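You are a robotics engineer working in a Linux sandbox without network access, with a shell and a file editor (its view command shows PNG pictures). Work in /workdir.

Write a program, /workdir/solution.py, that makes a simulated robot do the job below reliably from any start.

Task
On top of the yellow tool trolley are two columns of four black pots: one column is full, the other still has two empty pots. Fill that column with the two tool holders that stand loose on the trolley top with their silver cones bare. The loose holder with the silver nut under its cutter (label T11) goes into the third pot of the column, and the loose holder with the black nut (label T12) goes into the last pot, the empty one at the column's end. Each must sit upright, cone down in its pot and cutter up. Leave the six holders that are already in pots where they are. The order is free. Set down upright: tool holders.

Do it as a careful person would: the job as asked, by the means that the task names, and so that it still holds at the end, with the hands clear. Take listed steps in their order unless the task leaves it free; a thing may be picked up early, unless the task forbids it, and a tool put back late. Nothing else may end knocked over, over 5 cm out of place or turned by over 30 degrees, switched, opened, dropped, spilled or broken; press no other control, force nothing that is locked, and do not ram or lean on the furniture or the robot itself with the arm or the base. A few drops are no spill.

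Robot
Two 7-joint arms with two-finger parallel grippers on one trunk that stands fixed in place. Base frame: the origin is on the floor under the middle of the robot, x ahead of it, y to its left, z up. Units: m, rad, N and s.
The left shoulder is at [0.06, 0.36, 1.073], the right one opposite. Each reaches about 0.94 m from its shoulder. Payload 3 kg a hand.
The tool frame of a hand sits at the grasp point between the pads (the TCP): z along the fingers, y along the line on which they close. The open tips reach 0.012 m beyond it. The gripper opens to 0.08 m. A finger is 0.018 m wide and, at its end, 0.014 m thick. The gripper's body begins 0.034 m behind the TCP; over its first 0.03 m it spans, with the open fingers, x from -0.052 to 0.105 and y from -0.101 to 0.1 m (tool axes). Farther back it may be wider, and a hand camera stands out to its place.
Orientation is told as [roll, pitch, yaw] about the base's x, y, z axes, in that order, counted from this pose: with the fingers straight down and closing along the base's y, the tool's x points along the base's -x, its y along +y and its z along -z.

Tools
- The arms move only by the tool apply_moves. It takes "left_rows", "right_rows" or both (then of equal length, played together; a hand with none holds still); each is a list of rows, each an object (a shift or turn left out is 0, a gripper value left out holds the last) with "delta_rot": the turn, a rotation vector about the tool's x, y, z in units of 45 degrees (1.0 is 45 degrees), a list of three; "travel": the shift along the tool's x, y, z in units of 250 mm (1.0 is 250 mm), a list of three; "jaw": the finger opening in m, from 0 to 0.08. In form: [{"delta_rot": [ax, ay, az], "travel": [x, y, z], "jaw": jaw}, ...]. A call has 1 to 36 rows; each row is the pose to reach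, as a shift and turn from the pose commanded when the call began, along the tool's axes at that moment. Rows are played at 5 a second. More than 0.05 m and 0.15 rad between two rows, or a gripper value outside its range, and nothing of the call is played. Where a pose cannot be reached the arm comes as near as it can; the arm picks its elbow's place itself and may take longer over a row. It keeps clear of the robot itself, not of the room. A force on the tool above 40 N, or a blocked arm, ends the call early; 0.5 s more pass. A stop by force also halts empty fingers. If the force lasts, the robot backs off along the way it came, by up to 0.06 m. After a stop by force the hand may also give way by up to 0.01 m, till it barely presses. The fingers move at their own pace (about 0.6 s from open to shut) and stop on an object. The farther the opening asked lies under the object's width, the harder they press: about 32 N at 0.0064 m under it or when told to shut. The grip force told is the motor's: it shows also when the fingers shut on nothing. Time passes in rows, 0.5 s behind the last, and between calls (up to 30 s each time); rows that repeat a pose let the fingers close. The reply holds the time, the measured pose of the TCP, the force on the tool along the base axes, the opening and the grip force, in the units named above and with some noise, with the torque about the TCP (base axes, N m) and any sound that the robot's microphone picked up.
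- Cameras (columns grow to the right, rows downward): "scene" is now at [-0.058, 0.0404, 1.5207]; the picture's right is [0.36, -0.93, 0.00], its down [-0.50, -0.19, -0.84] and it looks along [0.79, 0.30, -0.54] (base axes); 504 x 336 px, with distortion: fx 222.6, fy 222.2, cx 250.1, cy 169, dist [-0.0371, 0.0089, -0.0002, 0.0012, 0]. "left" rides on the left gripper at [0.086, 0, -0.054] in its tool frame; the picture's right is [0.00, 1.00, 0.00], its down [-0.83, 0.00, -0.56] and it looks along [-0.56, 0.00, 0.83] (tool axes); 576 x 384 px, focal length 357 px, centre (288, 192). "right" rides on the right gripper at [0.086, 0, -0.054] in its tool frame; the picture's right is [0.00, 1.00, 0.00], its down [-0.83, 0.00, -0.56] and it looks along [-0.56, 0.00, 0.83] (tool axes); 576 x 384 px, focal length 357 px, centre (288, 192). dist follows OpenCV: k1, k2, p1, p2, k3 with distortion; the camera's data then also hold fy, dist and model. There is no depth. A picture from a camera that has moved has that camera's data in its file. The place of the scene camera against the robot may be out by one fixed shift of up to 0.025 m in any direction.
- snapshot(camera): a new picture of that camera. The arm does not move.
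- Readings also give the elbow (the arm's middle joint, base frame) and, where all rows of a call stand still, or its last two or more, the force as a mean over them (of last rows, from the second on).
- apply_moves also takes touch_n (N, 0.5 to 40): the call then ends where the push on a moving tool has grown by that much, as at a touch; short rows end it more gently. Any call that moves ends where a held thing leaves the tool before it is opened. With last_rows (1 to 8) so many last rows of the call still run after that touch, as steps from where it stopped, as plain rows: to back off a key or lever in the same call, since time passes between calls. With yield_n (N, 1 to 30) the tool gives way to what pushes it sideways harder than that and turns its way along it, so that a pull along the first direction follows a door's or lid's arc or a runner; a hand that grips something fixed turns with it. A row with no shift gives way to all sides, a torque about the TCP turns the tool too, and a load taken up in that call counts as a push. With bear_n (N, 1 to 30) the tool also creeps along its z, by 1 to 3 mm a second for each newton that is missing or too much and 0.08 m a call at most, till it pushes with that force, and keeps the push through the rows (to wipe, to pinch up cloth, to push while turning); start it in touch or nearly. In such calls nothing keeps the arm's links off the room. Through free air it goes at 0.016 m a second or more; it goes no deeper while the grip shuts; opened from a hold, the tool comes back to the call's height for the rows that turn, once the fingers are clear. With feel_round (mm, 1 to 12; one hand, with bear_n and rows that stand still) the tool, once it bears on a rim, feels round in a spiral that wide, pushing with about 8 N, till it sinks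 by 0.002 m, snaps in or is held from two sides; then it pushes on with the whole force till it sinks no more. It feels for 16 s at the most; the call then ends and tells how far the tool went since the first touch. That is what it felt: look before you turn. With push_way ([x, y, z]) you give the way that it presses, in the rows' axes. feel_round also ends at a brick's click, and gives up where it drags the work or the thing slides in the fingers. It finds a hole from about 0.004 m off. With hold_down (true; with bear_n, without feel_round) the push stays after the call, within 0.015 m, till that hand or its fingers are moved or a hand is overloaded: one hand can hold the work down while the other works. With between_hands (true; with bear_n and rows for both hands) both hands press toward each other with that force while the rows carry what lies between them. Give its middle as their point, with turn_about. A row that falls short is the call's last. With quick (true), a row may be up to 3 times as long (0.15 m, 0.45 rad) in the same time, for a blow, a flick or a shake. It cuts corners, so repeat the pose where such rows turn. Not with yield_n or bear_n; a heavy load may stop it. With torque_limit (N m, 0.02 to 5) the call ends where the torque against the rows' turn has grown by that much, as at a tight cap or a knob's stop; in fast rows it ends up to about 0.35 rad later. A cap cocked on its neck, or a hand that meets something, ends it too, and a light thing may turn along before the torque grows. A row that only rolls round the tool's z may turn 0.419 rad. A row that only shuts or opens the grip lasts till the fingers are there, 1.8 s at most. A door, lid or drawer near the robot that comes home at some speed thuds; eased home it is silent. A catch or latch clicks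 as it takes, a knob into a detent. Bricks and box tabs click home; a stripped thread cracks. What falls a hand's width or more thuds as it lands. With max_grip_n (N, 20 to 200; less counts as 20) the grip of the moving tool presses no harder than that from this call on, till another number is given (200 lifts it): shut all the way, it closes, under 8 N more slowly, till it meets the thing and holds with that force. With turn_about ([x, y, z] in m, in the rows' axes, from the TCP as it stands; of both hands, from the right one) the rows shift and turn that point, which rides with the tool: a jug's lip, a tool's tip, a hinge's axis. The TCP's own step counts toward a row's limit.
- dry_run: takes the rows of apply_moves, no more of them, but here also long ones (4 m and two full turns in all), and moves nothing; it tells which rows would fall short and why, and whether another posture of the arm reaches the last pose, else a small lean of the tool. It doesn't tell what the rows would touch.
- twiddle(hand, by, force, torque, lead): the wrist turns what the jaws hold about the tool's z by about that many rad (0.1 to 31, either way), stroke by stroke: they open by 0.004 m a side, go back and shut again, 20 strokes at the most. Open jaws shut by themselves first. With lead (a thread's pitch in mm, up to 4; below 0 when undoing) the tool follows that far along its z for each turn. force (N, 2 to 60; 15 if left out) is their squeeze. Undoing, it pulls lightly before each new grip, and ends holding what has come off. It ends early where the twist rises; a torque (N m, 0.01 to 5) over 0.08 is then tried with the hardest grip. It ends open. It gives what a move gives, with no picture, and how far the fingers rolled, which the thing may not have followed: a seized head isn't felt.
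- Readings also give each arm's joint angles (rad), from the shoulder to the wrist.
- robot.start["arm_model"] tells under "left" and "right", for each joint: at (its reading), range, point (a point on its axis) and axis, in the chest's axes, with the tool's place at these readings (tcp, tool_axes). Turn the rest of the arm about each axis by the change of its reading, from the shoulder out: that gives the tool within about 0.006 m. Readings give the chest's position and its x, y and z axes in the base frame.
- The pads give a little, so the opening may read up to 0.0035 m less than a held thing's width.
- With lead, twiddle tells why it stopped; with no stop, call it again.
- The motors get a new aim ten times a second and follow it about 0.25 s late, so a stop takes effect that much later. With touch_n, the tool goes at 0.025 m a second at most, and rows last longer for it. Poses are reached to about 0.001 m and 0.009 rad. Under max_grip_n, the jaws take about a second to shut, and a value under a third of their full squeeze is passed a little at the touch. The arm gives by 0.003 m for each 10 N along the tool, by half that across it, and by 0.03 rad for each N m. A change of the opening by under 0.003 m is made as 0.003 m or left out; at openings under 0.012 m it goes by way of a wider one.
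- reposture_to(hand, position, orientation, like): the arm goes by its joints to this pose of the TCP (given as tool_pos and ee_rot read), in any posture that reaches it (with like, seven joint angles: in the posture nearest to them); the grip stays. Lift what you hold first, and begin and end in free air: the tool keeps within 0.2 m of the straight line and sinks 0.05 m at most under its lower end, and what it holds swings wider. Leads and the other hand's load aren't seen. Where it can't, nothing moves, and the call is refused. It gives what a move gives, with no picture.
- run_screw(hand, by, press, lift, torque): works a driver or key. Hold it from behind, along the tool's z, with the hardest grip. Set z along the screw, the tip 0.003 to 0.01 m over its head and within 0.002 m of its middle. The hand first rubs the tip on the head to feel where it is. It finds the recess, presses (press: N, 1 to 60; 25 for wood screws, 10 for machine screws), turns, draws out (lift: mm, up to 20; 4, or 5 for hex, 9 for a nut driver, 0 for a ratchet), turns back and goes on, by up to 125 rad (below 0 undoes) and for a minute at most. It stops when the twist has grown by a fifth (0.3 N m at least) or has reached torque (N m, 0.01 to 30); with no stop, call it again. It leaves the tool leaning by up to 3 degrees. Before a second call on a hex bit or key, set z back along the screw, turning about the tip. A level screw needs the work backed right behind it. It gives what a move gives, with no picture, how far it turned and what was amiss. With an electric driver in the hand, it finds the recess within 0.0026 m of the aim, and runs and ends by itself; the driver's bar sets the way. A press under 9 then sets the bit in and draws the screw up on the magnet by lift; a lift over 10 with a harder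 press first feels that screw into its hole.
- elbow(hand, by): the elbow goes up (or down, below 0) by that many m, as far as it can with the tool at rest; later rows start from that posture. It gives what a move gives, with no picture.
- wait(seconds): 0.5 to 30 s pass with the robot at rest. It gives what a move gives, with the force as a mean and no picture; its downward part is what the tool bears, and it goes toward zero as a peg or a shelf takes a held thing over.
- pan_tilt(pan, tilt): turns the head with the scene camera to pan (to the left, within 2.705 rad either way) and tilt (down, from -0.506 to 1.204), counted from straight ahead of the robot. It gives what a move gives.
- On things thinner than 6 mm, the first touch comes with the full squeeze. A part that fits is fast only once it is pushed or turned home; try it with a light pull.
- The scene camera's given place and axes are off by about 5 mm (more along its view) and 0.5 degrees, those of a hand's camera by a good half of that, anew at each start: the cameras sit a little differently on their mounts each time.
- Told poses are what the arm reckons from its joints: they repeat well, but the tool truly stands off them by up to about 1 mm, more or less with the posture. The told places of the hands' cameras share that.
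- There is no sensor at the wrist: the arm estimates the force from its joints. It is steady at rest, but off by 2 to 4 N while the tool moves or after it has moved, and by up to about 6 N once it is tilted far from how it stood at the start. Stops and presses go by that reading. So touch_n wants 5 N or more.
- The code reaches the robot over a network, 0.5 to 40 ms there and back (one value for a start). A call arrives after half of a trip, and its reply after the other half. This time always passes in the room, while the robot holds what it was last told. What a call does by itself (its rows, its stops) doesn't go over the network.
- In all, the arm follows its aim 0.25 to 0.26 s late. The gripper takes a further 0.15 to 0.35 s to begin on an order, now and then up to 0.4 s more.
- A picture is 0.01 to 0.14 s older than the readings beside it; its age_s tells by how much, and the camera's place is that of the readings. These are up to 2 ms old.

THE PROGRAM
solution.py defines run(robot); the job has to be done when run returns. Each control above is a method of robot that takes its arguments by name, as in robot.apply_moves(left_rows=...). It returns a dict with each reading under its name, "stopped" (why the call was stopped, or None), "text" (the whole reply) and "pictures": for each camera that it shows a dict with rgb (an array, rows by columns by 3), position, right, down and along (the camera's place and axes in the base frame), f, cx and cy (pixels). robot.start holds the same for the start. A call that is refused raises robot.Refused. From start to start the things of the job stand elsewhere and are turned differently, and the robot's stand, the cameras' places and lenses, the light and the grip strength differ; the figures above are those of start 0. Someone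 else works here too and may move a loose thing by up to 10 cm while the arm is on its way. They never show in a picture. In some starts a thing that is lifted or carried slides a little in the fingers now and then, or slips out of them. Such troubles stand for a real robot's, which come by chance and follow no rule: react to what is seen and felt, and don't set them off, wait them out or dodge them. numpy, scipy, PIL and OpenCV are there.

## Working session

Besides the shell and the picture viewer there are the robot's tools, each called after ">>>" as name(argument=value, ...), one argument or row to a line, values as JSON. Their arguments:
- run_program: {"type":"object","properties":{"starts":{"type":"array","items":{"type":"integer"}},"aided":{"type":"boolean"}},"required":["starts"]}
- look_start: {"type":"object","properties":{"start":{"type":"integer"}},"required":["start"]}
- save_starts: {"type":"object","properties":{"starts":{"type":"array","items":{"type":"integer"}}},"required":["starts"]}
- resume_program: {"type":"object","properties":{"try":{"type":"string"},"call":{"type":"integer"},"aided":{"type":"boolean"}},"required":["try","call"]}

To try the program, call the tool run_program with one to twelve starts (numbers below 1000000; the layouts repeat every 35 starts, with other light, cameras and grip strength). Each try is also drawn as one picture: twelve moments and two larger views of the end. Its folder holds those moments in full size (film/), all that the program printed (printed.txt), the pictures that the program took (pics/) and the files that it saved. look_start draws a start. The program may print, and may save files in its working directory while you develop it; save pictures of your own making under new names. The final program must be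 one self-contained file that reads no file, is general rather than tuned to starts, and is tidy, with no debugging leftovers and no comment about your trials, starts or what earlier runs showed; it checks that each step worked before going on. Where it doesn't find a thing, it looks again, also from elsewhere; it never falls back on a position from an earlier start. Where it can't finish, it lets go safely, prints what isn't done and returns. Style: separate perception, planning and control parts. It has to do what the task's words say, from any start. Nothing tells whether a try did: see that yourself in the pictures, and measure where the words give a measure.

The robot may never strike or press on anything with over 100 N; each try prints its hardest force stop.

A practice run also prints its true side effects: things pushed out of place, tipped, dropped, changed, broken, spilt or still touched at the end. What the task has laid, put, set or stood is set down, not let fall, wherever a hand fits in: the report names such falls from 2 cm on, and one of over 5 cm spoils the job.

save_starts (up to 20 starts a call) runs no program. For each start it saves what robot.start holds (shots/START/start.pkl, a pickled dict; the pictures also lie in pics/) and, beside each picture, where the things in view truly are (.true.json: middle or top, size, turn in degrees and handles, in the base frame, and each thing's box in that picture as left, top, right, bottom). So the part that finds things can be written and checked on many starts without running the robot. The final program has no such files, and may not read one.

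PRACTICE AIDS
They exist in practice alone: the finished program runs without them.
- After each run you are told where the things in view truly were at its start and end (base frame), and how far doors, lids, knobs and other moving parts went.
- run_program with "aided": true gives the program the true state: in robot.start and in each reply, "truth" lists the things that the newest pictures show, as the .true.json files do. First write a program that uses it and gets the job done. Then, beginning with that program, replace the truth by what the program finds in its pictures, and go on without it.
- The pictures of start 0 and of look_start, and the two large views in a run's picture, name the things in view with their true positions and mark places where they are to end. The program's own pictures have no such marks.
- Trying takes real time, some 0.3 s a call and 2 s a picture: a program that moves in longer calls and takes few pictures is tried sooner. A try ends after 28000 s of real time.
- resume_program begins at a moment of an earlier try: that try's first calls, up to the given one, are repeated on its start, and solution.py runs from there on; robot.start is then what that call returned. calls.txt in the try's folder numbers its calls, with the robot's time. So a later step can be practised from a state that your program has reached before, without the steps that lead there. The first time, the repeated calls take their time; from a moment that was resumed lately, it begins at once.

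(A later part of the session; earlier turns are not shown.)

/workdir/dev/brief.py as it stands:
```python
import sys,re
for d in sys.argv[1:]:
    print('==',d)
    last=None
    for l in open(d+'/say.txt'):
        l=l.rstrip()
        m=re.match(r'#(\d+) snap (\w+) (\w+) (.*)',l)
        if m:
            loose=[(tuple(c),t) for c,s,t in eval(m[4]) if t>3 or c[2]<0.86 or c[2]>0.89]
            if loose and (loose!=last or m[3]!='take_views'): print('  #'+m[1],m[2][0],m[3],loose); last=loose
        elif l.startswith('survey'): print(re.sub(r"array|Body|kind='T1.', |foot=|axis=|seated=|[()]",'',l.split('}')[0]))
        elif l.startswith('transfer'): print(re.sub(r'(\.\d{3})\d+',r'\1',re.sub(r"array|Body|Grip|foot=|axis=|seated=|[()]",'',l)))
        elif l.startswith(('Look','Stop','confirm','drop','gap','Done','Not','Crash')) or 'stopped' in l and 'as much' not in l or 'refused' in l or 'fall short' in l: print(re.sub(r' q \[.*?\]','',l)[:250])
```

>>> resume_program(
  try="014_start30",
  call=30,
)

```text
start 30: the program ran to its end; ended at 1494 s after 604 calls; force stops 0; side effects: none; picture: runs/016_start30/film.png
truly, at the start (base frame, m): tool holder middle [0.881, -0.092, 0.858], turned 39.0 degrees; tool trolley pot top [0.863, 0.08, 0.784], turned 180.0 degrees; tool holder middle [0.718, -0.034, 0.863], turned 139.0 degrees; tool trolley pot top [0.753, 0.08, 0.784], turned 180.0 degrees; tool holder middle [0.753, 0.22, 0.877], turned 180.0 degrees; tool holder middle [0.863, 0.22, 0.872], turned 180.0 degrees; tool holder middle [0.973, 0.22, 0.868], turned 180.0 degrees; tool holder middle [0.973, 0.08, 0.863], turned 180.0 degrees
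truly, at the end (base frame, m): tool holder middle [0.864, 0.08, 0.863], turned -129.0 degrees; tool trolley pot top [0.863, 0.08, 0.784], turned 180.0 degrees; tool holder middle [0.753, 0.08, 0.868], turned 160.0 degrees; tool trolley pot top [0.753, 0.08, 0.784], turned 180.0 degrees
Looking again, since the holder slipped.
Looking again, since a holder isn't where it was.
Looking again, since a holder isn't where it was.
Looking again, since a holder isn't where it was.
Looking again, since a holder isn't where it was.
Looking again, since a holder isn't where it was.
Looking again, since a holder isn't where it was.
Looking again, since the holder slipped.
Done: T11 and T12 sit in their pots.
```

```bash
cd /workdir && python3 dev/brief.py runs/016_start30 | cut -c1-210
```

```text
== runs/016_start30
survey 4 {'T12': [ 0.7179, -0.0335,  0.7798], [0., 0., 1.], False, 'T11': [ 0.899 , -0.0707,  0.8123], [ 0.6567,  0.7541, -0.0106], False
transfer right -0.008 tilt=148, height=0.005, drawback=0.01, width=0.03, flipped=True, drags=True 0.785 kind='T11', [ 0.826, -0.153,  0.812], [ 0.656,  0.754, -0.010], False
confirm True [('T12', 0.0, 0.0), ('T11', 0.91, 90.0)]
confirm True [('T12', 0.0, 0.0), ('T11', 0.73, 103.0)]
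gap 0.013168955551932426
gap 0.013168955551932426
gap 0.013268955551932526
survey 4 {'T12': [ 0.7181, -0.0336,  0.7793], [0., 0., 1.], False
survey 4 {'T12': [ 0.7181, -0.0336,  0.7793], [0., 0., 1.], False
survey 4 {'T12': [ 0.7183, -0.0336,  0.7799], [0., 0., 1.], False
survey 6 {'T11': [ 0.8241, -0.1557,  0.8098], [0.6321, 0.7746, 0.0203], False, 'T12': [ 0.7183, -0.0339,  0.78  ], [0., 0., 1.], False
transfer right 0.008 tilt=118, height=0.074, drawback=0.0, width=0.062, flipped=False, drags=False 0.916 kind='T11', [ 0.54  , -0.149,  0.809], [0.632, 0.774, 0.020], False
confirm True [('T11', 0.81, 91.0), ('T12', 1.0, 40.0)]
confirm True [('T11', 0.76, 147.0), ('T12', 0.0, 0.0)]
gap 0.0025959019449116605
survey 4 {
survey 4 {'T12': [ 0.7181, -0.0336,  0.7802], [0., 0., 1.], False
survey 4 {'T12': [ 0.7182, -0.0336,  0.7798], [0., 0., 1.], False
survey 6 {'T11': [ 0.5364, -0.1448,  0.8119], [ 0.6349,  0.7726, -0.0004], False, 'T12': [ 0.7184, -0.0337,  0.7798], [0., 0., 1.], False
transfer left 0.010 tilt=75, height=0.074, drawback=0.0, width=0.062, flipped=True, drags=False 0.785 kind='T11', [0.621, 0.152, 0.779], [0., 0., 1.], False
confirm True [('T11', 1.0, 43.0), ('T12', 0.98, 60.0)]
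confirm True [('T11', 1.0, 64.0), ('T12', 0.0, 0.0)]
#144 421.1 apply_moves left  [0.5844, -0.0869, 0.8955] [0.112, -0.258, -2.286] F [0.6, 0.7, 1.7] M [0.23, 0.23, 0.02] w 0.0204 0.2 stopped in row 5 (left hand): the held thing left the tool; the commanded pose 
Looking again, since the holder slipped.
survey 4 {
survey 4 {'T12': [ 0.7182, -0.0336,  0.7799], [0., 0., 1.], False
survey 4 {'T12': [ 0.7183, -0.0336,  0.7799], [0., 0., 1.], False
survey 6 {'T12': [ 0.7184, -0.0338,  0.78  ], [0., 0., 1.], False
transfer right 0.018 tilt=50, height=0.118, drawback=0.0, width=0.046, flipped=False, drags=False 0.916 kind='T12', [0.753, 0.08  , 0.785 ], [0., 0., 1.], True
confirm False [('T12', 0.92, 36.0)]
Looking again, since a holder isn't where it was.
survey 4 {
survey 4 {'T12': [ 0.7181, -0.0335,  0.7797], [0., 0., 1.], False
survey 4 {'T12': [ 0.7184, -0.0335,  0.7796], [0., 0., 1.], False
survey 6 {'T12': [ 0.7185, -0.0338,  0.7799], [0., 0., 1.], False
transfer left 0.018 tilt=50, height=0.118, drawback=0.0, width=0.046, flipped=False, drags=False -0.130 kind='T12', [0.753, 0.08  , 0.784], [0., 0., 1.], True
confirm False [('T12', 0.95, 96.0)]
Looking again, since a holder isn't where it was.
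survey 4 {
survey 4 {'T12': [ 0.7181, -0.0336,  0.7798], [0., 0., 1.], False
survey 4 {'T12': [ 0.7183, -0.0336,  0.7799], [0., 0., 1.], False
survey 6 {'T12': [ 0.7183, -0.0338,  0.78  ], [0., 0., 1.], False
transfer right 0.018 tilt=50, height=0.118, drawback=0.0, width=0.046, flipped=False, drags=False 1.308 kind='T12', [0.753, 0.08  , 0.785 ], [0., 0., 1.], True
confirm False [('T12', 1.0, 57.0)]
Looking again, since a holder isn't where it was.
survey 4 {
survey 4 {'T12': [ 0.7181, -0.0335,  0.7799], [0., 0., 1.], False
survey 4 {'T12': [ 0.7183, -0.0336,  0.7799], [0., 0., 1.], False
survey 6 {'T12': [ 0.7183, -0.0337,  0.78  ], [0., 0., 1.], False
transfer left 0.018 tilt=50, height=0.118, drawback=0.0, width=0.046, flipped=False, drags=False 0.261 kind='T12', [0.753, 0.080, 0.785 ], [0., 0., 1.], True
confirm False [('T12', 1.0, 64.0)]
Looking again, since a holder isn't where it was.
survey 4 {
survey 4 {'T12': [ 0.7181, -0.0336,  0.7797], [0., 0., 1.], False
survey 4 {'T12': [ 0.7182, -0.0336,  0.7796], [0., 0., 1.], False
survey 6 {'T12': [ 0.7183, -0.0338,  0.7798], [0., 0., 1.], False
transfer right 0.018 tilt=50, height=0.118, drawback=0.0, width=0.046, flipped=False, drags=False 1.701 kind='T12', [0.753, 0.08  , 0.784], [0., 0., 1.], True
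confirm False [('T12', 0.98, 59.0)]
Looking again, since a holder isn't where it was.
survey 4 {
survey 4 {'T12': [ 0.7181, -0.0336,  0.7799], [0., 0., 1.], False
survey 4 {'T12': [ 0.7183, -0.0336,  0.7796], [0., 0., 1.], False
survey 6 {'T12': [ 0.7183, -0.0337,  0.7796], [0., 0., 1.], False
transfer left 0.017 tilt=50, height=0.118, drawback=0.0, width=0.046, flipped=False, drags=False 0.654 kind='T12', [0.753, 0.080, 0.784], [0., 0., 1.], True
confirm False [('T12', 0.98, 52.0)]
Looking again, since a holder isn't where it was.
survey 4 {
survey 4 {'T12': [ 0.7182, -0.0335,  0.78  ], [0., 0., 1.], False
survey 4 {'T12': [ 0.7183, -0.0336,  0.7798], [0., 0., 1.], False
survey 6 {'T11': [ 0.5357, -0.1445,  0.8117], [0.6391, 0.7691, 0.0027], False, 'T12': [ 0.7183, -0.0338,  0.7799], [0., 0., 1.], False
transfer left 0.011 tilt=75, height=0.074, drawback=0.0, width=0.062, flipped=True, drags=False 0.785 kind='T11', [0.621, 0.152, 0.779], [0., 0., 1.], False
confirm True [('T11', 1.0, 42.0), ('T12', 0.97, 61.0)]
confirm True [('T11', 1.0, 67.0), ('T12', 0.0, 0.0)]
#510 1290.4 apply_moves left  [0.6101, 0.0817, 0.897] [-0.035, 0.855, -2.119] F [0.7, -0.1, -0.1] M [-0.01, 0.11, -0.01] w 0.0402 0.1 stopped in row 16 (left hand): the held thing left the tool; the commanded p
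Looking again, since the holder slipped.
survey 4 {'T12': [ 0.718 , -0.0333,  0.7798], [0., 0., 1.], False, 'T11': [0.6284, 0.0765, 0.812 ], [ 0.4924,  0.8703, -0.0073], False
transfer left 0.004 tilt=90, height=0.074, drawback=0.0, width=0.062, flipped=True, drags=False 0.785 kind='T11', [0.621, 0.152, 0.779], [0., 0., 1.], False
confirm True [('T12', 0.97, 39.0), ('T11', 1.0, 71.0)]
confirm True [('T12', 0.0, 0.0), ('T11', 0.98, 104.0)]
gap -0.00031777680099964734
survey 4 {'T12': [ 0.7184, -0.0339,  0.7803], [0., 0., 1.], False, 'T11': [0.625 , 0.1579, 0.7803], [0., 0., 1.], False
transfer left 0.013 tilt=43, height=0.121, drawback=0.002, width=0.046, flipped=False, drags=False -0.916 kind='T11', [0.863, 0.08  , 0.785], [0., 0., 1.], True
confirm True [('T12', 1.0, 13.0), ('T11', 0.94, 70.0)]
confirm True [('T12', 1.0, 1.0), ('T11', 0.95, 110.0)]
confirm True [('T12', 1.0, 1.0), ('T11', 0.98, 81.0)]
gap 0.0012020308649349776
survey 4 {'T11': [0.8634, 0.08  , 0.7853], [0., 0., 1.], True, 'T12': [ 0.7183, -0.0335,  0.7803], [0., 0., 1.], False
transfer right 0.017 tilt=50, height=0.118, drawback=0.0, width=0.046, flipped=False, drags=False -0.392 kind='T12', [0.753, 0.080, 0.785], [0., 0., 1.], True
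confirm True [('T11', 1.0, 14.0), ('T12', 0.96, 79.0)]
confirm True [('T11', 1.0, 19.0), ('T12', 0.88, 65.0)]
confirm True [('T11', 1.0, 5.0), ('T12', 0.96, 47.0)]
gap -0.0003015769268598367
survey 4 {'T11': [0.8635, 0.0803, 0.7846], [0., 0., 1.], True, 'T12': [0.7535, 0.0805, 0.7846], [0., 0., 1.], True
Done: T11 and T12 sit in their pots.
```

View /workdir/runs/016_start30/film.png

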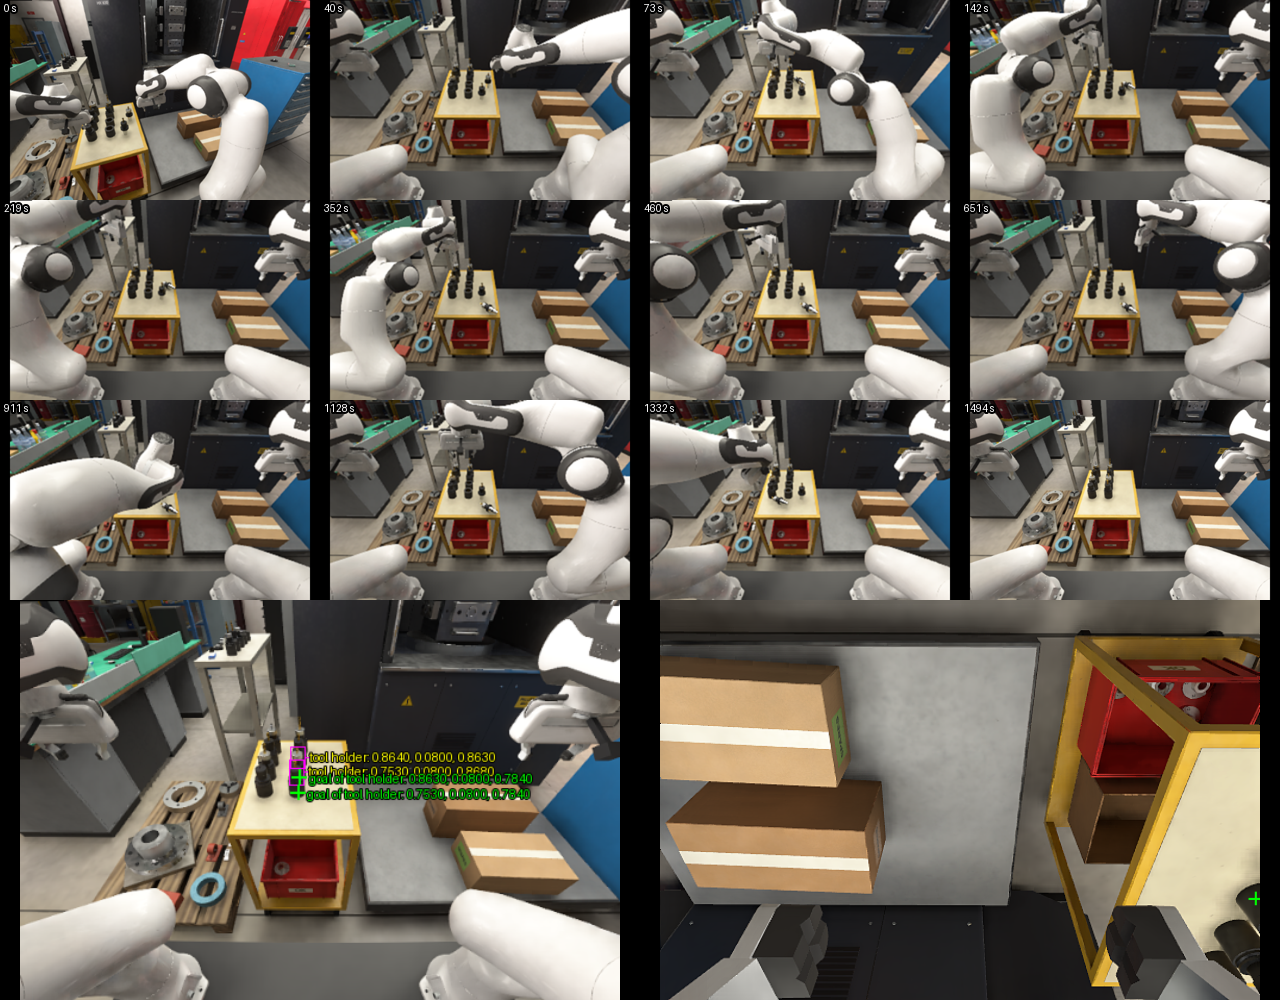

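```bash
cd /workdir && grep -n "^nut\|^survey" runs/016_start30/say.txt | cut -c1-100 | head -70; cat dev/replay.py
```

```text
37:nut [ 0.718 -0.033  0.78 ] 0.27984592219193777
38:nut [ 0.899 -0.071  0.811] 0.40179185072580975
39:survey 4 {'T12': Body(kind='T12', foot=array([ 0.7179, -0.0335,  0.7798]), axis=array([0., 0., 1.
100:nut [ 0.718 -0.034  0.779] 0.2941463639338811
101:survey 4 {'T12': Body(kind='T12', foot=array([ 0.7181, -0.0336,  0.7793]), axis=array([0., 0., 1
135:survey 4 {'T12': Body(kind='T12', foot=array([ 0.7181, -0.0336,  0.7793]), axis=array([0., 0., 1
171:survey 4 {'T12': Body(kind='T12', foot=array([ 0.7183, -0.0336,  0.7799]), axis=array([0., 0., 1
210:nut [ 0.824 -0.156  0.811] 0.5649752656618754
211:survey 6 {'T11': Body(kind='T11', foot=array([ 0.8241, -0.1557,  0.8098]), axis=array([0.6321, 0
267:nut [ 0.718 -0.034  0.78 ] 0.28472504019737244
268:nut [ 0.63  -0.032  0.811] 0.33065825402736665
269:survey 4 {} [array([0.8631, 0.0802, 0.7852]), array([0.7531, 0.0802, 0.7852])]
305:nut [ 0.718 -0.034  0.78 ] 0.3032156586647034
306:survey 4 {'T12': Body(kind='T12', foot=array([ 0.7181, -0.0336,  0.7802]), axis=array([0., 0., 1
342:survey 4 {'T12': Body(kind='T12', foot=array([ 0.7182, -0.0336,  0.7798]), axis=array([0., 0., 1
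381:nut [ 0.537 -0.145  0.811] 0.50533982415994
382:survey 6 {'T11': Body(kind='T11', foot=array([ 0.5364, -0.1448,  0.8119]), axis=array([ 0.6349, 
436:nut [ 0.718 -0.033  0.78 ] 0.2825222978989283
437:nut [ 0.635 -0.036  0.811] 0.3586015005906423
438:survey 4 {} [array([0.8633, 0.0801, 0.7848]), array([0.7533, 0.0803, 0.7848])]
474:nut [ 0.718 -0.034  0.78 ] 0.30017302831014
475:survey 4 {'T12': Body(kind='T12', foot=array([ 0.7182, -0.0336,  0.7799]), axis=array([0., 0., 1
511:survey 4 {'T12': Body(kind='T12', foot=array([ 0.7183, -0.0336,  0.7799]), axis=array([0., 0., 1
550:survey 6 {'T12': Body(kind='T12', foot=array([ 0.7184, -0.0338,  0.78  ]), axis=array([0., 0., 1
596:nut [ 0.718 -0.034  0.78 ] 0.28677254120508827
597:nut [ 0.628 -0.031  0.811] 0.35694695512453717
598:survey 4 {} [array([0.8633, 0.0799, 0.7848]), array([0.7533, 0.0801, 0.7848])]
633:nut [ 0.718 -0.034  0.78 ] 0.30530375987291336
634:survey 4 {'T12': Body(kind='T12', foot=array([ 0.7181, -0.0335,  0.7797]), axis=array([0., 0., 1
670:survey 4 {'T12': Body(kind='T12', foot=array([ 0.7184, -0.0335,  0.7796]), axis=array([0., 0., 1
709:survey 6 {'T12': Body(kind='T12', foot=array([ 0.7185, -0.0338,  0.7799]), axis=array([0., 0., 1
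755:nut [ 0.718 -0.034  0.78 ] 0.2875525305668513
756:nut [ 0.627 -0.029  0.811] 0.34201135238011676
757:survey 4 {} [array([0.8633, 0.0799, 0.7848]), array([0.7533, 0.0801, 0.7848])]
793:nut [ 0.718 -0.034  0.78 ] 0.3095725253224373
794:survey 4 {'T12': Body(kind='T12', foot=array([ 0.7181, -0.0336,  0.7798]), axis=array([0., 0., 1
830:survey 4 {'T12': Body(kind='T12', foot=array([ 0.7183, -0.0336,  0.7799]), axis=array([0., 0., 1
869:survey 6 {'T12': Body(kind='T12', foot=array([ 0.7183, -0.0338,  0.78  ]), axis=array([0., 0., 1
915:nut [ 0.718 -0.033  0.78 ] 0.28411446611086527
916:nut [ 0.631 -0.032  0.811] 0.36661593516667684
917:survey 4 {} [array([0.8633, 0.08  , 0.7848]), array([0.7533, 0.0802, 0.7848])]
953:nut [ 0.718 -0.034  0.78 ] 0.3042420675357183
954:survey 4 {'T12': Body(kind='T12', foot=array([ 0.7181, -0.0335,  0.7799]), axis=array([0., 0., 1
990:survey 4 {'T12': Body(kind='T12', foot=array([ 0.7183, -0.0336,  0.7799]), axis=array([0., 0., 1
1029:survey 6 {'T12': Body(kind='T12', foot=array([ 0.7183, -0.0337,  0.78  ]), axis=array([0., 0., 
1075:nut [ 0.718 -0.033  0.78 ] 0.28679318179686863
1076:nut [ 0.629 -0.031  0.811] 0.3568063219388326
1077:survey 4 {} [array([0.8632, 0.08  , 0.7848]), array([0.7532, 0.0802, 0.7848])]
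1113:nut [ 0.718 -0.034  0.78 ] 0.30042801350355147
1114:survey 4 {'T12': Body(kind='T12', foot=array([ 0.7181, -0.0336,  0.7797]), axis=array([0., 0., 
1150:survey 4 {'T12': Body(kind='T12', foot=array([ 0.7182, -0.0336,  0.7796]), axis=array([0., 0., 
1189:survey 6 {'T12': Body(kind='T12', foot=array([ 0.7183, -0.0338,  0.7798]), axis=array([0., 0., 
1235:nut [ 0.718 -0.033  0.78 ] 0.28553090741237
1236:nut [ 0.629 -0.031  0.811] 0.3432129631439845
1237:survey 4 {} [array([0.8632, 0.08  , 0.7848]), array([0.7532, 0.0802, 0.7848])]
1272:nut [ 0.718 -0.034  0.78 ] 0.300656125942866
1273:survey 4 {'T12': Body(kind='T12', foot=array([ 0.7181, -0.0336,  0.7799]), axis=array([0., 0., 
1309:survey 4 {'T12': Body(kind='T12', foot=array([ 0.7183, -0.0336,  0.7796]), axis=array([0., 0., 
1348:survey 6 {'T12': Body(kind='T12', foot=array([ 0.7183, -0.0337,  0.7796]), axis=array([0., 0., 
1394:nut [ 0.718 -0.034  0.78 ] 0.2846711372335752
1395:nut [ 0.63  -0.032  0.811] 0.3467592517534892
1396:survey 4 {} [array([0.8633, 0.08  , 0.7848]), array([0.7533, 0.0802, 0.7848])]
1432:nut [ 0.718 -0.034  0.78 ] 0.3064419239759445
1433:survey 4 {'T12': Body(kind='T12', foot=array([ 0.7182, -0.0335,  0.78  ]), axis=array([0., 0., 
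1469:survey 4 {'T12': Body(kind='T12', foot=array([ 0.7183, -0.0336,  0.7798]), axis=array([0., 0., 
1508:nut [ 0.536 -0.145  0.811] 0.5133031904697418
1509:survey 6 {'T11': Body(kind='T11', foot=array([ 0.5357, -0.1445,  0.8117]), axis=array([0.6391, 
1563:nut [ 0.718 -0.033  0.78 ] 0.2877374589443207
1564:nut [0.628 0.077 0.811] 0.5120252847671508
1565:survey 4 {'T12': Body(kind='T12', foot=array([ 0.718 , -0.0333,  0.7798]), axis=array([0., 0., 
# dev/replay.py RUN [first survey numbers...] : offline find_holders on each logged survey
import sys,pickle,time,glob,re
DEBUG='-v' in sys.argv
args=[a for a in sys.argv[1:] if a!='-v']
exec(''.join(open(f'src/{n}.py').read() for n in ['00_head','10_perception','15_scene']))
np.set_printoptions(linewidth=200,suppress=True,legacy='1.25')
def mk(e,mounts): return View(e['pic'],mounts[e['cam']],None if e['cam']=='scene' else e['readings'][e['cam']+'_gripper_width'])
def num(e): return int(e['tag'].split('#')[1])
def surveys(log):
    out=[]; last=None
    for e in log:
        if e['tag'].startswith('take_views'):
            if last is None or (last=='right' and e['cam']=='left'): out.append([])
            out[-1].append(e); last=e['cam']
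        else: last=None
    return out
def truth(es):
    t={}
    for e in es:
        for x in e['truth'] or []:
            if 'centre' in x and x['size'][2] in (0.158,0.167): t[tuple(np.round(x['centre'],2))]=(x['size'][2],x['centre'],x['tilt'])
    return list(t.values())
def load(run):
    log=pickle.load(open(f'runs/{run}/log.pkl','rb')); mounts={c:np.zeros(6) for c in ('scene','left','right')}
    tr=find_trolley([mk(log[0],mounts)],np.array([0.8,0,TROLLEY_HEIGHT]),0.9)
    S=surveys(log); vs=[mk(e,mounts) for e in S[0]]
    sc=Scene(vs,tr); sc.find_holders(vs)
    return log,S,sc,mounts
if __name__=='__main__':
    log,S,sc,mounts=load(args[0]); want=list(map(int,args[1:]))
    for es in S[1:]:
        if want and num(es[0]) not in want: continue
        t0=time.process_time(); sc.forget_holders(); sc.find_holders([mk(e,mounts) for e in es]); T=truth(es)
        line=f'#{num(es[0])} n{len(es)} {time.process_time()-t0:.0f}s'
        for k in KINDS:
            h=sc.holders.get(k)
            if h is None: line+=f' | {k} MISSING'; continue
            c=h.at(HOLDER_LENGTH[k]/2); m=min([t for t in T if t[0]==HOLDER_LENGTH[k]] or [(0,[9,9,9],0)],key=lambda t:np.linalg.norm(c-t[1]))
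            line+=f' | {k} {c.round(3)} err {1000*np.linalg.norm(c-m[1]):.1f} tilt {np.degrees(np.arccos(min(h.axis[2],1))):.0f}/{m[2]} {"seated"*h.seated}'
        print(line, '' if len(sc.holders)==2 else [t for t in T if t[2]>2 or abs(t[1][2]-.865)>.02 or t[1][2]<.863],flush=True)
```

```bash
cd /workdir && export OMP_NUM_THREADS=1; sed -n 68,101p runs/016_start30/say.txt | grep -v "^#.*apply\|reposture" | cut -c1-150; sed -n 240,382p runs/016_start30/say.txt | grep -v "^#.*apply\|reposture" | cut -c1-150
```

```text
#34 snap left take_views []
#37 snap right take_views []
#39 snap right take_views []
   -> [ 0.718 -0.034  0.779] [0. 0. 1.] 0.95 0.74
   -> [ 0.842 -0.078  0.779] [0. 0. 1.] 0.23 0.22
   -> [ 1.161 -0.095  0.779] [0. 0. 1.] 0.27 0.3
   -> [ 1.162 -0.094  0.779] [0. 0. 1.] 0.24 0.29
   -> [ 1.162 -0.087  0.779] [0. 0. 1.] 0.28 0.31
   -> [ 0.943 -0.049  0.811] [-0.88 -0.48  0.  ] 0.24 0.31
   -> [ 0.944 -0.058  0.823] [-0.89 -0.42 -0.17] 0.32 0.37
   -> [ 0.915 -0.048  0.811] [-0.66 -0.75  0.  ] 0.48 0.34
   -> [ 0.932 -0.022  0.823] [-0.72 -0.68 -0.17] 0.21 0.29
   -> [ 0.868 -0.154  0.811] [0.05 1.   0.  ] 0.36 0.34
   -> [ 0.868 -0.157  0.823] [ 0.05  0.98 -0.17] 0.3 0.31
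   -> [ 0.814 -0.012  0.811] [ 0.48 -0.88  0.  ] 0.15 0.19
   -> [ 0.808 -0.012  0.823] [ 0.54 -0.83 -0.17] 0.12 0.14
   -> [ 0.953 -0.096  0.811] [-1.    0.04  0.  ] 0.29 0.38
   -> [ 0.953 -0.096  0.823] [-0.99  0.03 -0.17] 0.32 0.39
   -> [ 0.946 -0.068  0.811] [-0.95 -0.31  0.  ] 0.38 0.41
   -> [ 0.949 -0.072  0.823] [-0.96 -0.24 -0.17] 0.29 0.35
   -> [ 0.943 -0.115  0.811] [-0.95  0.31  0.  ] 0.24 0.3
   -> [ 0.943 -0.117  0.823] [-0.94  0.3  -0.17] 0.22 0.22
   -> [ 0.83  -0.05   0.811] [ 0.89 -0.45  0.  ] 0.25 0.21
   -> [ 0.808 -0.022  0.823] [ 0.79 -0.59 -0.17] 0.28 0.2
   -> [ 0.909 -0.039  0.811] [-0.55 -0.84  0.  ] 0.53 0.39
   -> [ 0.924 -0.012  0.823] [-0.54 -0.83 -0.17] 0.36 0.3
   -> [ 0.882 -0.153  0.811] [-0.17  0.98  0.  ] 0.26 0.26
   -> [ 0.888 -0.159  0.823] [-0.23  0.96 -0.17] 0.29 0.28
nut [ 0.718 -0.034  0.779] 0.2941463639338811
survey 4 {'T12': Body(kind='T12', foot=array([ 0.7181, -0.0336,  0.7793]), axis=array([0., 0., 1.]), seated=False)} [array([0.863 , 0.0802, 0.7843]), 
#99 snap right take_views []
   -> [ 0.718 -0.034  0.78 ] [0. 0. 1.] 0.98 0.76
   -> [ 0.578 -0.068  0.78 ] [0. 0. 1.] 0.16 0.18
   -> [ 0.577 -0.066  0.78 ] [0. 0. 1.] 0.17 0.17
   -> [ 1.162 -0.091  0.78 ] [0. 0. 1.] 0.28 0.3
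   -> [ 1.162 -0.091  0.78 ] [0. 0. 1.] 0.26 0.31
   -> [ 0.628 -0.031  0.811] [-0.62 -0.78  0.  ] 0.66 0.38
   -> [0.638 0.002 0.824] [-0.56 -0.81 -0.17] 0.3 0.21
   -> [ 0.637 -0.038  0.811] [-0.74 -0.67  0.  ] 0.52 0.32
   -> [ 0.643 -0.041  0.824] [-0.78 -0.6  -0.17] 0.41 0.25
   -> [ 0.63  -0.032  0.811] [-0.65 -0.76  0.  ] 0.67 0.39
   -> [ 0.638 -0.036  0.824] [-0.72 -0.67 -0.17] 0.45 0.3
   -> [ 0.605 -0.014  0.811] [-0.29 -0.96  0.  ] 0.34 0.28
   -> [0.625 0.007 0.824] [-0.39 -0.91 -0.17] 0.27 0.19
   -> [ 0.649 -0.078  0.811] [-0.98 -0.18  0.  ] 0.36 0.29
   -> [ 0.663 -0.07   0.824] [-0.97 -0.17 -0.17] 0.2 0.25
   -> [ 0.665 -0.087  0.811] [-1.    0.02  0.  ] 0.3 0.22
   -> [ 0.664 -0.084  0.824] [-0.99 -0.02 -0.17] 0.4 0.19
   -> [ 0.663 -0.126  0.811] [-0.84  0.54  0.  ] 0.26 0.2
   -> [ 0.663 -0.132  0.824] [-0.81  0.56 -0.17] 0.36 0.25
   -> [ 0.633 -0.113  0.811] [-0.53  0.85  0.  ] 0.24 0.15
   -> [ 0.63  -0.117  0.824] [-0.48  0.86 -0.17] 0.25 0.18
   -> [ 0.668 -0.097  0.811] [-0.98  0.2   0.  ] 0.17 0.17
   -> [ 0.671 -0.12   0.824] [-0.9   0.41 -0.17] 0.17 0.18
   -> [ 0.638 -0.114  0.811] [-0.83  0.56  0.  ] 0.16 0.15
   -> [ 0.652 -0.101  0.824] [-0.75  0.64 -0.17] 0.22 0.14
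nut [ 0.718 -0.034  0.78 ] 0.28472504019737244
nut [ 0.63  -0.032  0.811] 0.33065825402736665
survey 4 {} [array([0.8631, 0.0802, 0.7852]), array([0.7531, 0.0802, 0.7852])]
#102 snap left take_views []
#104 snap left take_views []
#107 snap right take_views []
#109 snap right take_views []
   -> [ 0.718 -0.034  0.78 ] [0. 0. 1.] 0.99 0.75
   -> [ 0.577 -0.08   0.78 ] [0. 0. 1.] 0.31 0.29
   -> [ 0.545 -0.091  0.78 ] [0. 0. 1.] 0.24 0.18
   -> [1.022 0.316 0.78 ] [0. 0. 1.] 0.0 -0.01
   -> [1.084 0.172 0.78 ] [0. 0. 1.] 0.0 0.12
   -> [ 0.633 -0.043  0.811] [-0.73 -0.68  0.  ] 0.44 0.38
   -> [ 0.644 -0.007  0.824] [-0.69 -0.71 -0.17] 0.35 0.35
   -> [ 0.663 -0.059  0.811] [-0.96 -0.28  0.  ] 0.2 0.34
   -> [ 0.666 -0.065  0.824] [-0.96 -0.21 -0.17] 0.28 0.32
   -> [ 0.653 -0.024  0.811] [-0.85 -0.53  0.  ] 0.27 0.29
   -> [ 0.65  -0.013  0.824] [-0.76 -0.63 -0.17] 0.27 0.33
   -> [ 0.62  -0.03   0.811] [-0.54 -0.84  0.  ] 0.47 0.38
   -> [ 0.638 -0.002  0.824] [-0.52 -0.84 -0.17] 0.33 0.31
   -> [ 0.561 -0.159  0.811] [0.29 0.96 0.  ] 0.27 0.28
   -> [ 0.555 -0.158  0.824] [ 0.29  0.94 -0.17] 0.25 0.27
   -> [ 0.584 -0.153  0.811] [0.03 1.   0.  ] 0.28 0.26
   -> [ 0.581 -0.168  0.824] [-0.01  0.99 -0.17] 0.31 0.28
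   -> [ 0.546 -0.148  0.811] [0.53 0.85 0.  ] 0.41 0.51
   -> [ 0.54  -0.146  0.824] [ 0.6   0.78 -0.17] 0.54 0.62
   -> [ 0.67  -0.082  0.811] [-1.    0.02  0.  ] 0.28 0.29
   -> [ 0.672 -0.076  0.824] [-0.99 -0.02 -0.17] 0.24 0.3
   -> [0.537 0.001 0.811] [ 0.59 -0.81  0.  ] 0.29 0.27
   -> [0.54  0.005 0.824] [ 0.53 -0.83 -0.17] 0.28 0.26
   -> [ 0.599 -0.005  0.811] [-0.19 -0.98  0.  ] 0.33 0.28
   -> [ 0.6   -0.005  0.824] [-0.21 -0.96 -0.17] 0.35 0.28
nut [ 0.718 -0.034  0.78 ] 0.3032156586647034
survey 4 {'T12': Body(kind='T12', foot=array([ 0.7181, -0.0336,  0.7802]), axis=array([0., 0., 1.]), seated=False)} [array([0.8632, 0.0802, 0.7852]), 
#112 snap left take_views []
#114 snap left take_views []
#117 snap right take_views []
#119 snap right take_views []
   -> [ 1.147 -0.154  0.78 ] [0. 0. 1.] 0.2 0.14
   -> [ 1.146 -0.128  0.78 ] [0. 0. 1.] 0.32 0.25
   -> [ 1.147 -0.128  0.78 ] [0. 0. 1.] 0.27 0.25
   -> [ 1.147 -0.122  0.78 ] [0. 0. 1.] 0.3 0.26
   -> [ 1.086 -0.105  0.811] [ 0. -1.  0.] 0.47 0.43
   -> [ 1.082 -0.103  0.824] [ 0.03 -0.99 -0.17] 0.17 0.16
   -> [ 1.049 -0.105  0.811] [ 0. -1.  0.] 0.49 0.48
   -> [ 1.044 -0.103  0.824] [-0.   -0.99 -0.17] 0.26 0.22
   -> [ 1.05  -0.105  0.811] [ 0. -1.  0.] 0.42 0.46
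   -> [ 1.043 -0.104  0.824] [ 0.05 -0.99 -0.17] 0.23 0.23
   -> [ 1.049 -0.105  0.811] [ 0. -1.  0.] 0.46 0.47
   -> [ 1.042 -0.103  0.824] [ 0.07 -0.98 -0.17] 0.22 0.19
   -> [ 1.114 -0.105  0.811] [ 0. -1.  0.] 0.42 0.41
   -> [ 1.12  -0.108  0.824] [-0.11 -0.98 -0.17] 0.19 0.12
   -> [ 1.086 -0.105  0.811] [ 0. -1.  0.] 0.47 0.43
   -> [ 1.084 -0.104  0.824] [ 0.01 -0.99 -0.17] 0.14 0.2
   -> [ 1.106 -0.103  0.811] [ 0.41 -0.91  0.  ] 0.13 0.13
   -> [ 1.099 -0.103  0.824] [ 0.44 -0.88 -0.17] 0.12 0.08
   -> [ 1.096 -0.11   0.811] [ 0.6 -0.8  0. ] 0.07 0.07
   -> [ 1.085 -0.109  0.824] [ 0.67 -0.72 -0.17] 0.11 0.06
   -> [ 1.112 -0.124  0.811] [-0.43 -0.9   0.  ] 0.09 0.1
   -> [ 1.148 -0.116  0.824] [-0.48 -0.86 -0.17] 0.09 0.11
   -> [ 1.104 -0.111  0.811] [ 0.7  -0.71  0.  ] 0.07 0.09
   -> [ 1.098 -0.111  0.824] [ 0.72 -0.68 -0.17] 0.08 0.05
survey 4 {'T12': Body(kind='T12', foot=array([ 0.7182, -0.0336,  0.7798]), axis=array([0., 0., 1.]), seated=False)} [array([0.8632, 0.0802, 0.7848]), 
#123 snap left take_views []
#125 snap left take_views []
#127 snap left take_views []
#130 snap right take_views []
#132 snap right take_views []
#134 snap right take_views []
   -> [ 0.575 -0.077  0.78 ] [0. 0. 1.] 0.25 0.28
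   -> [ 0.56  -0.064  0.78 ] [0. 0. 1.] 0.11 0.14
   -> [ 0.506 -0.144  0.78 ] [0. 0. 1.] 0.0 0.02
   -> [ 1.157 -0.001  0.78 ] [0. 0. 1.] 0.35 0.33
   -> [ 0.666 -0.061  0.811] [-0.97 -0.26  0.  ] 0.17 0.32
   -> [ 0.664 -0.058  0.824] [-0.95 -0.27 -0.17] 0.24 0.33
   -> [ 0.641 -0.008  0.811] [-0.68 -0.74  0.  ] 0.4 0.35
   -> [ 0.645 -0.008  0.824] [-0.69 -0.71 -0.17] 0.32 0.31
   -> [ 0.62  -0.029  0.811] [-0.53 -0.85  0.  ] 0.48 0.39
   -> [ 0.639 -0.003  0.824] [-0.54 -0.83 -0.17] 0.31 0.31
   -> [ 0.652 -0.023  0.811] [-0.84 -0.55  0.  ] 0.22 0.26
   -> [ 0.653 -0.022  0.824] [-0.83 -0.54 -0.17] 0.18 0.25
   -> [ 0.667 -0.086  0.811] [-1.    0.03  0.  ] 0.3 0.38
   -> [ 0.667 -0.081  0.824] [-0.99 -0.02 -0.17] 0.32 0.34
   -> [ 0.582 -0.171  0.811] [-0.05  1.    0.  ] 0.32 0.33
   -> [ 0.581 -0.169  0.824] [-0.02  0.99 -0.17] 0.36 0.33
   -> [ 0.606 -0.016  0.811] [-0.3  -0.95  0.  ] 0.27 0.26
   -> [0.621 0.01  0.824] [-0.28 -0.95 -0.17] 0.21 0.23
   -> [ 0.563 -0.158  0.811] [0.27 0.96 0.  ] 0.33 0.31
   -> [ 0.564 -0.162  0.824] [ 0.22  0.96 -0.17] 0.32 0.33
   -> [0.545 0.001 0.811] [ 0.27 -0.96  0.  ] 0.23 0.27
   -> [0.544 0.002 0.824] [ 0.29 -0.94 -0.17] 0.17 0.25
   -> [ 0.537 -0.145  0.811] [0.63 0.78 0.  ] 0.85 0.71
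   -> [ 0.534 -0.142  0.824] [ 0.67  0.73 -0.17] 0.62 0.65
nut [ 0.537 -0.145  0.811] 0.50533982415994
survey 6 {'T11': Body(kind='T11', foot=array([ 0.5364, -0.1448,  0.8119]), axis=array([ 0.6349,  0.7726, -0.0004]), seated=False), 'T12': Body(kind='T
```

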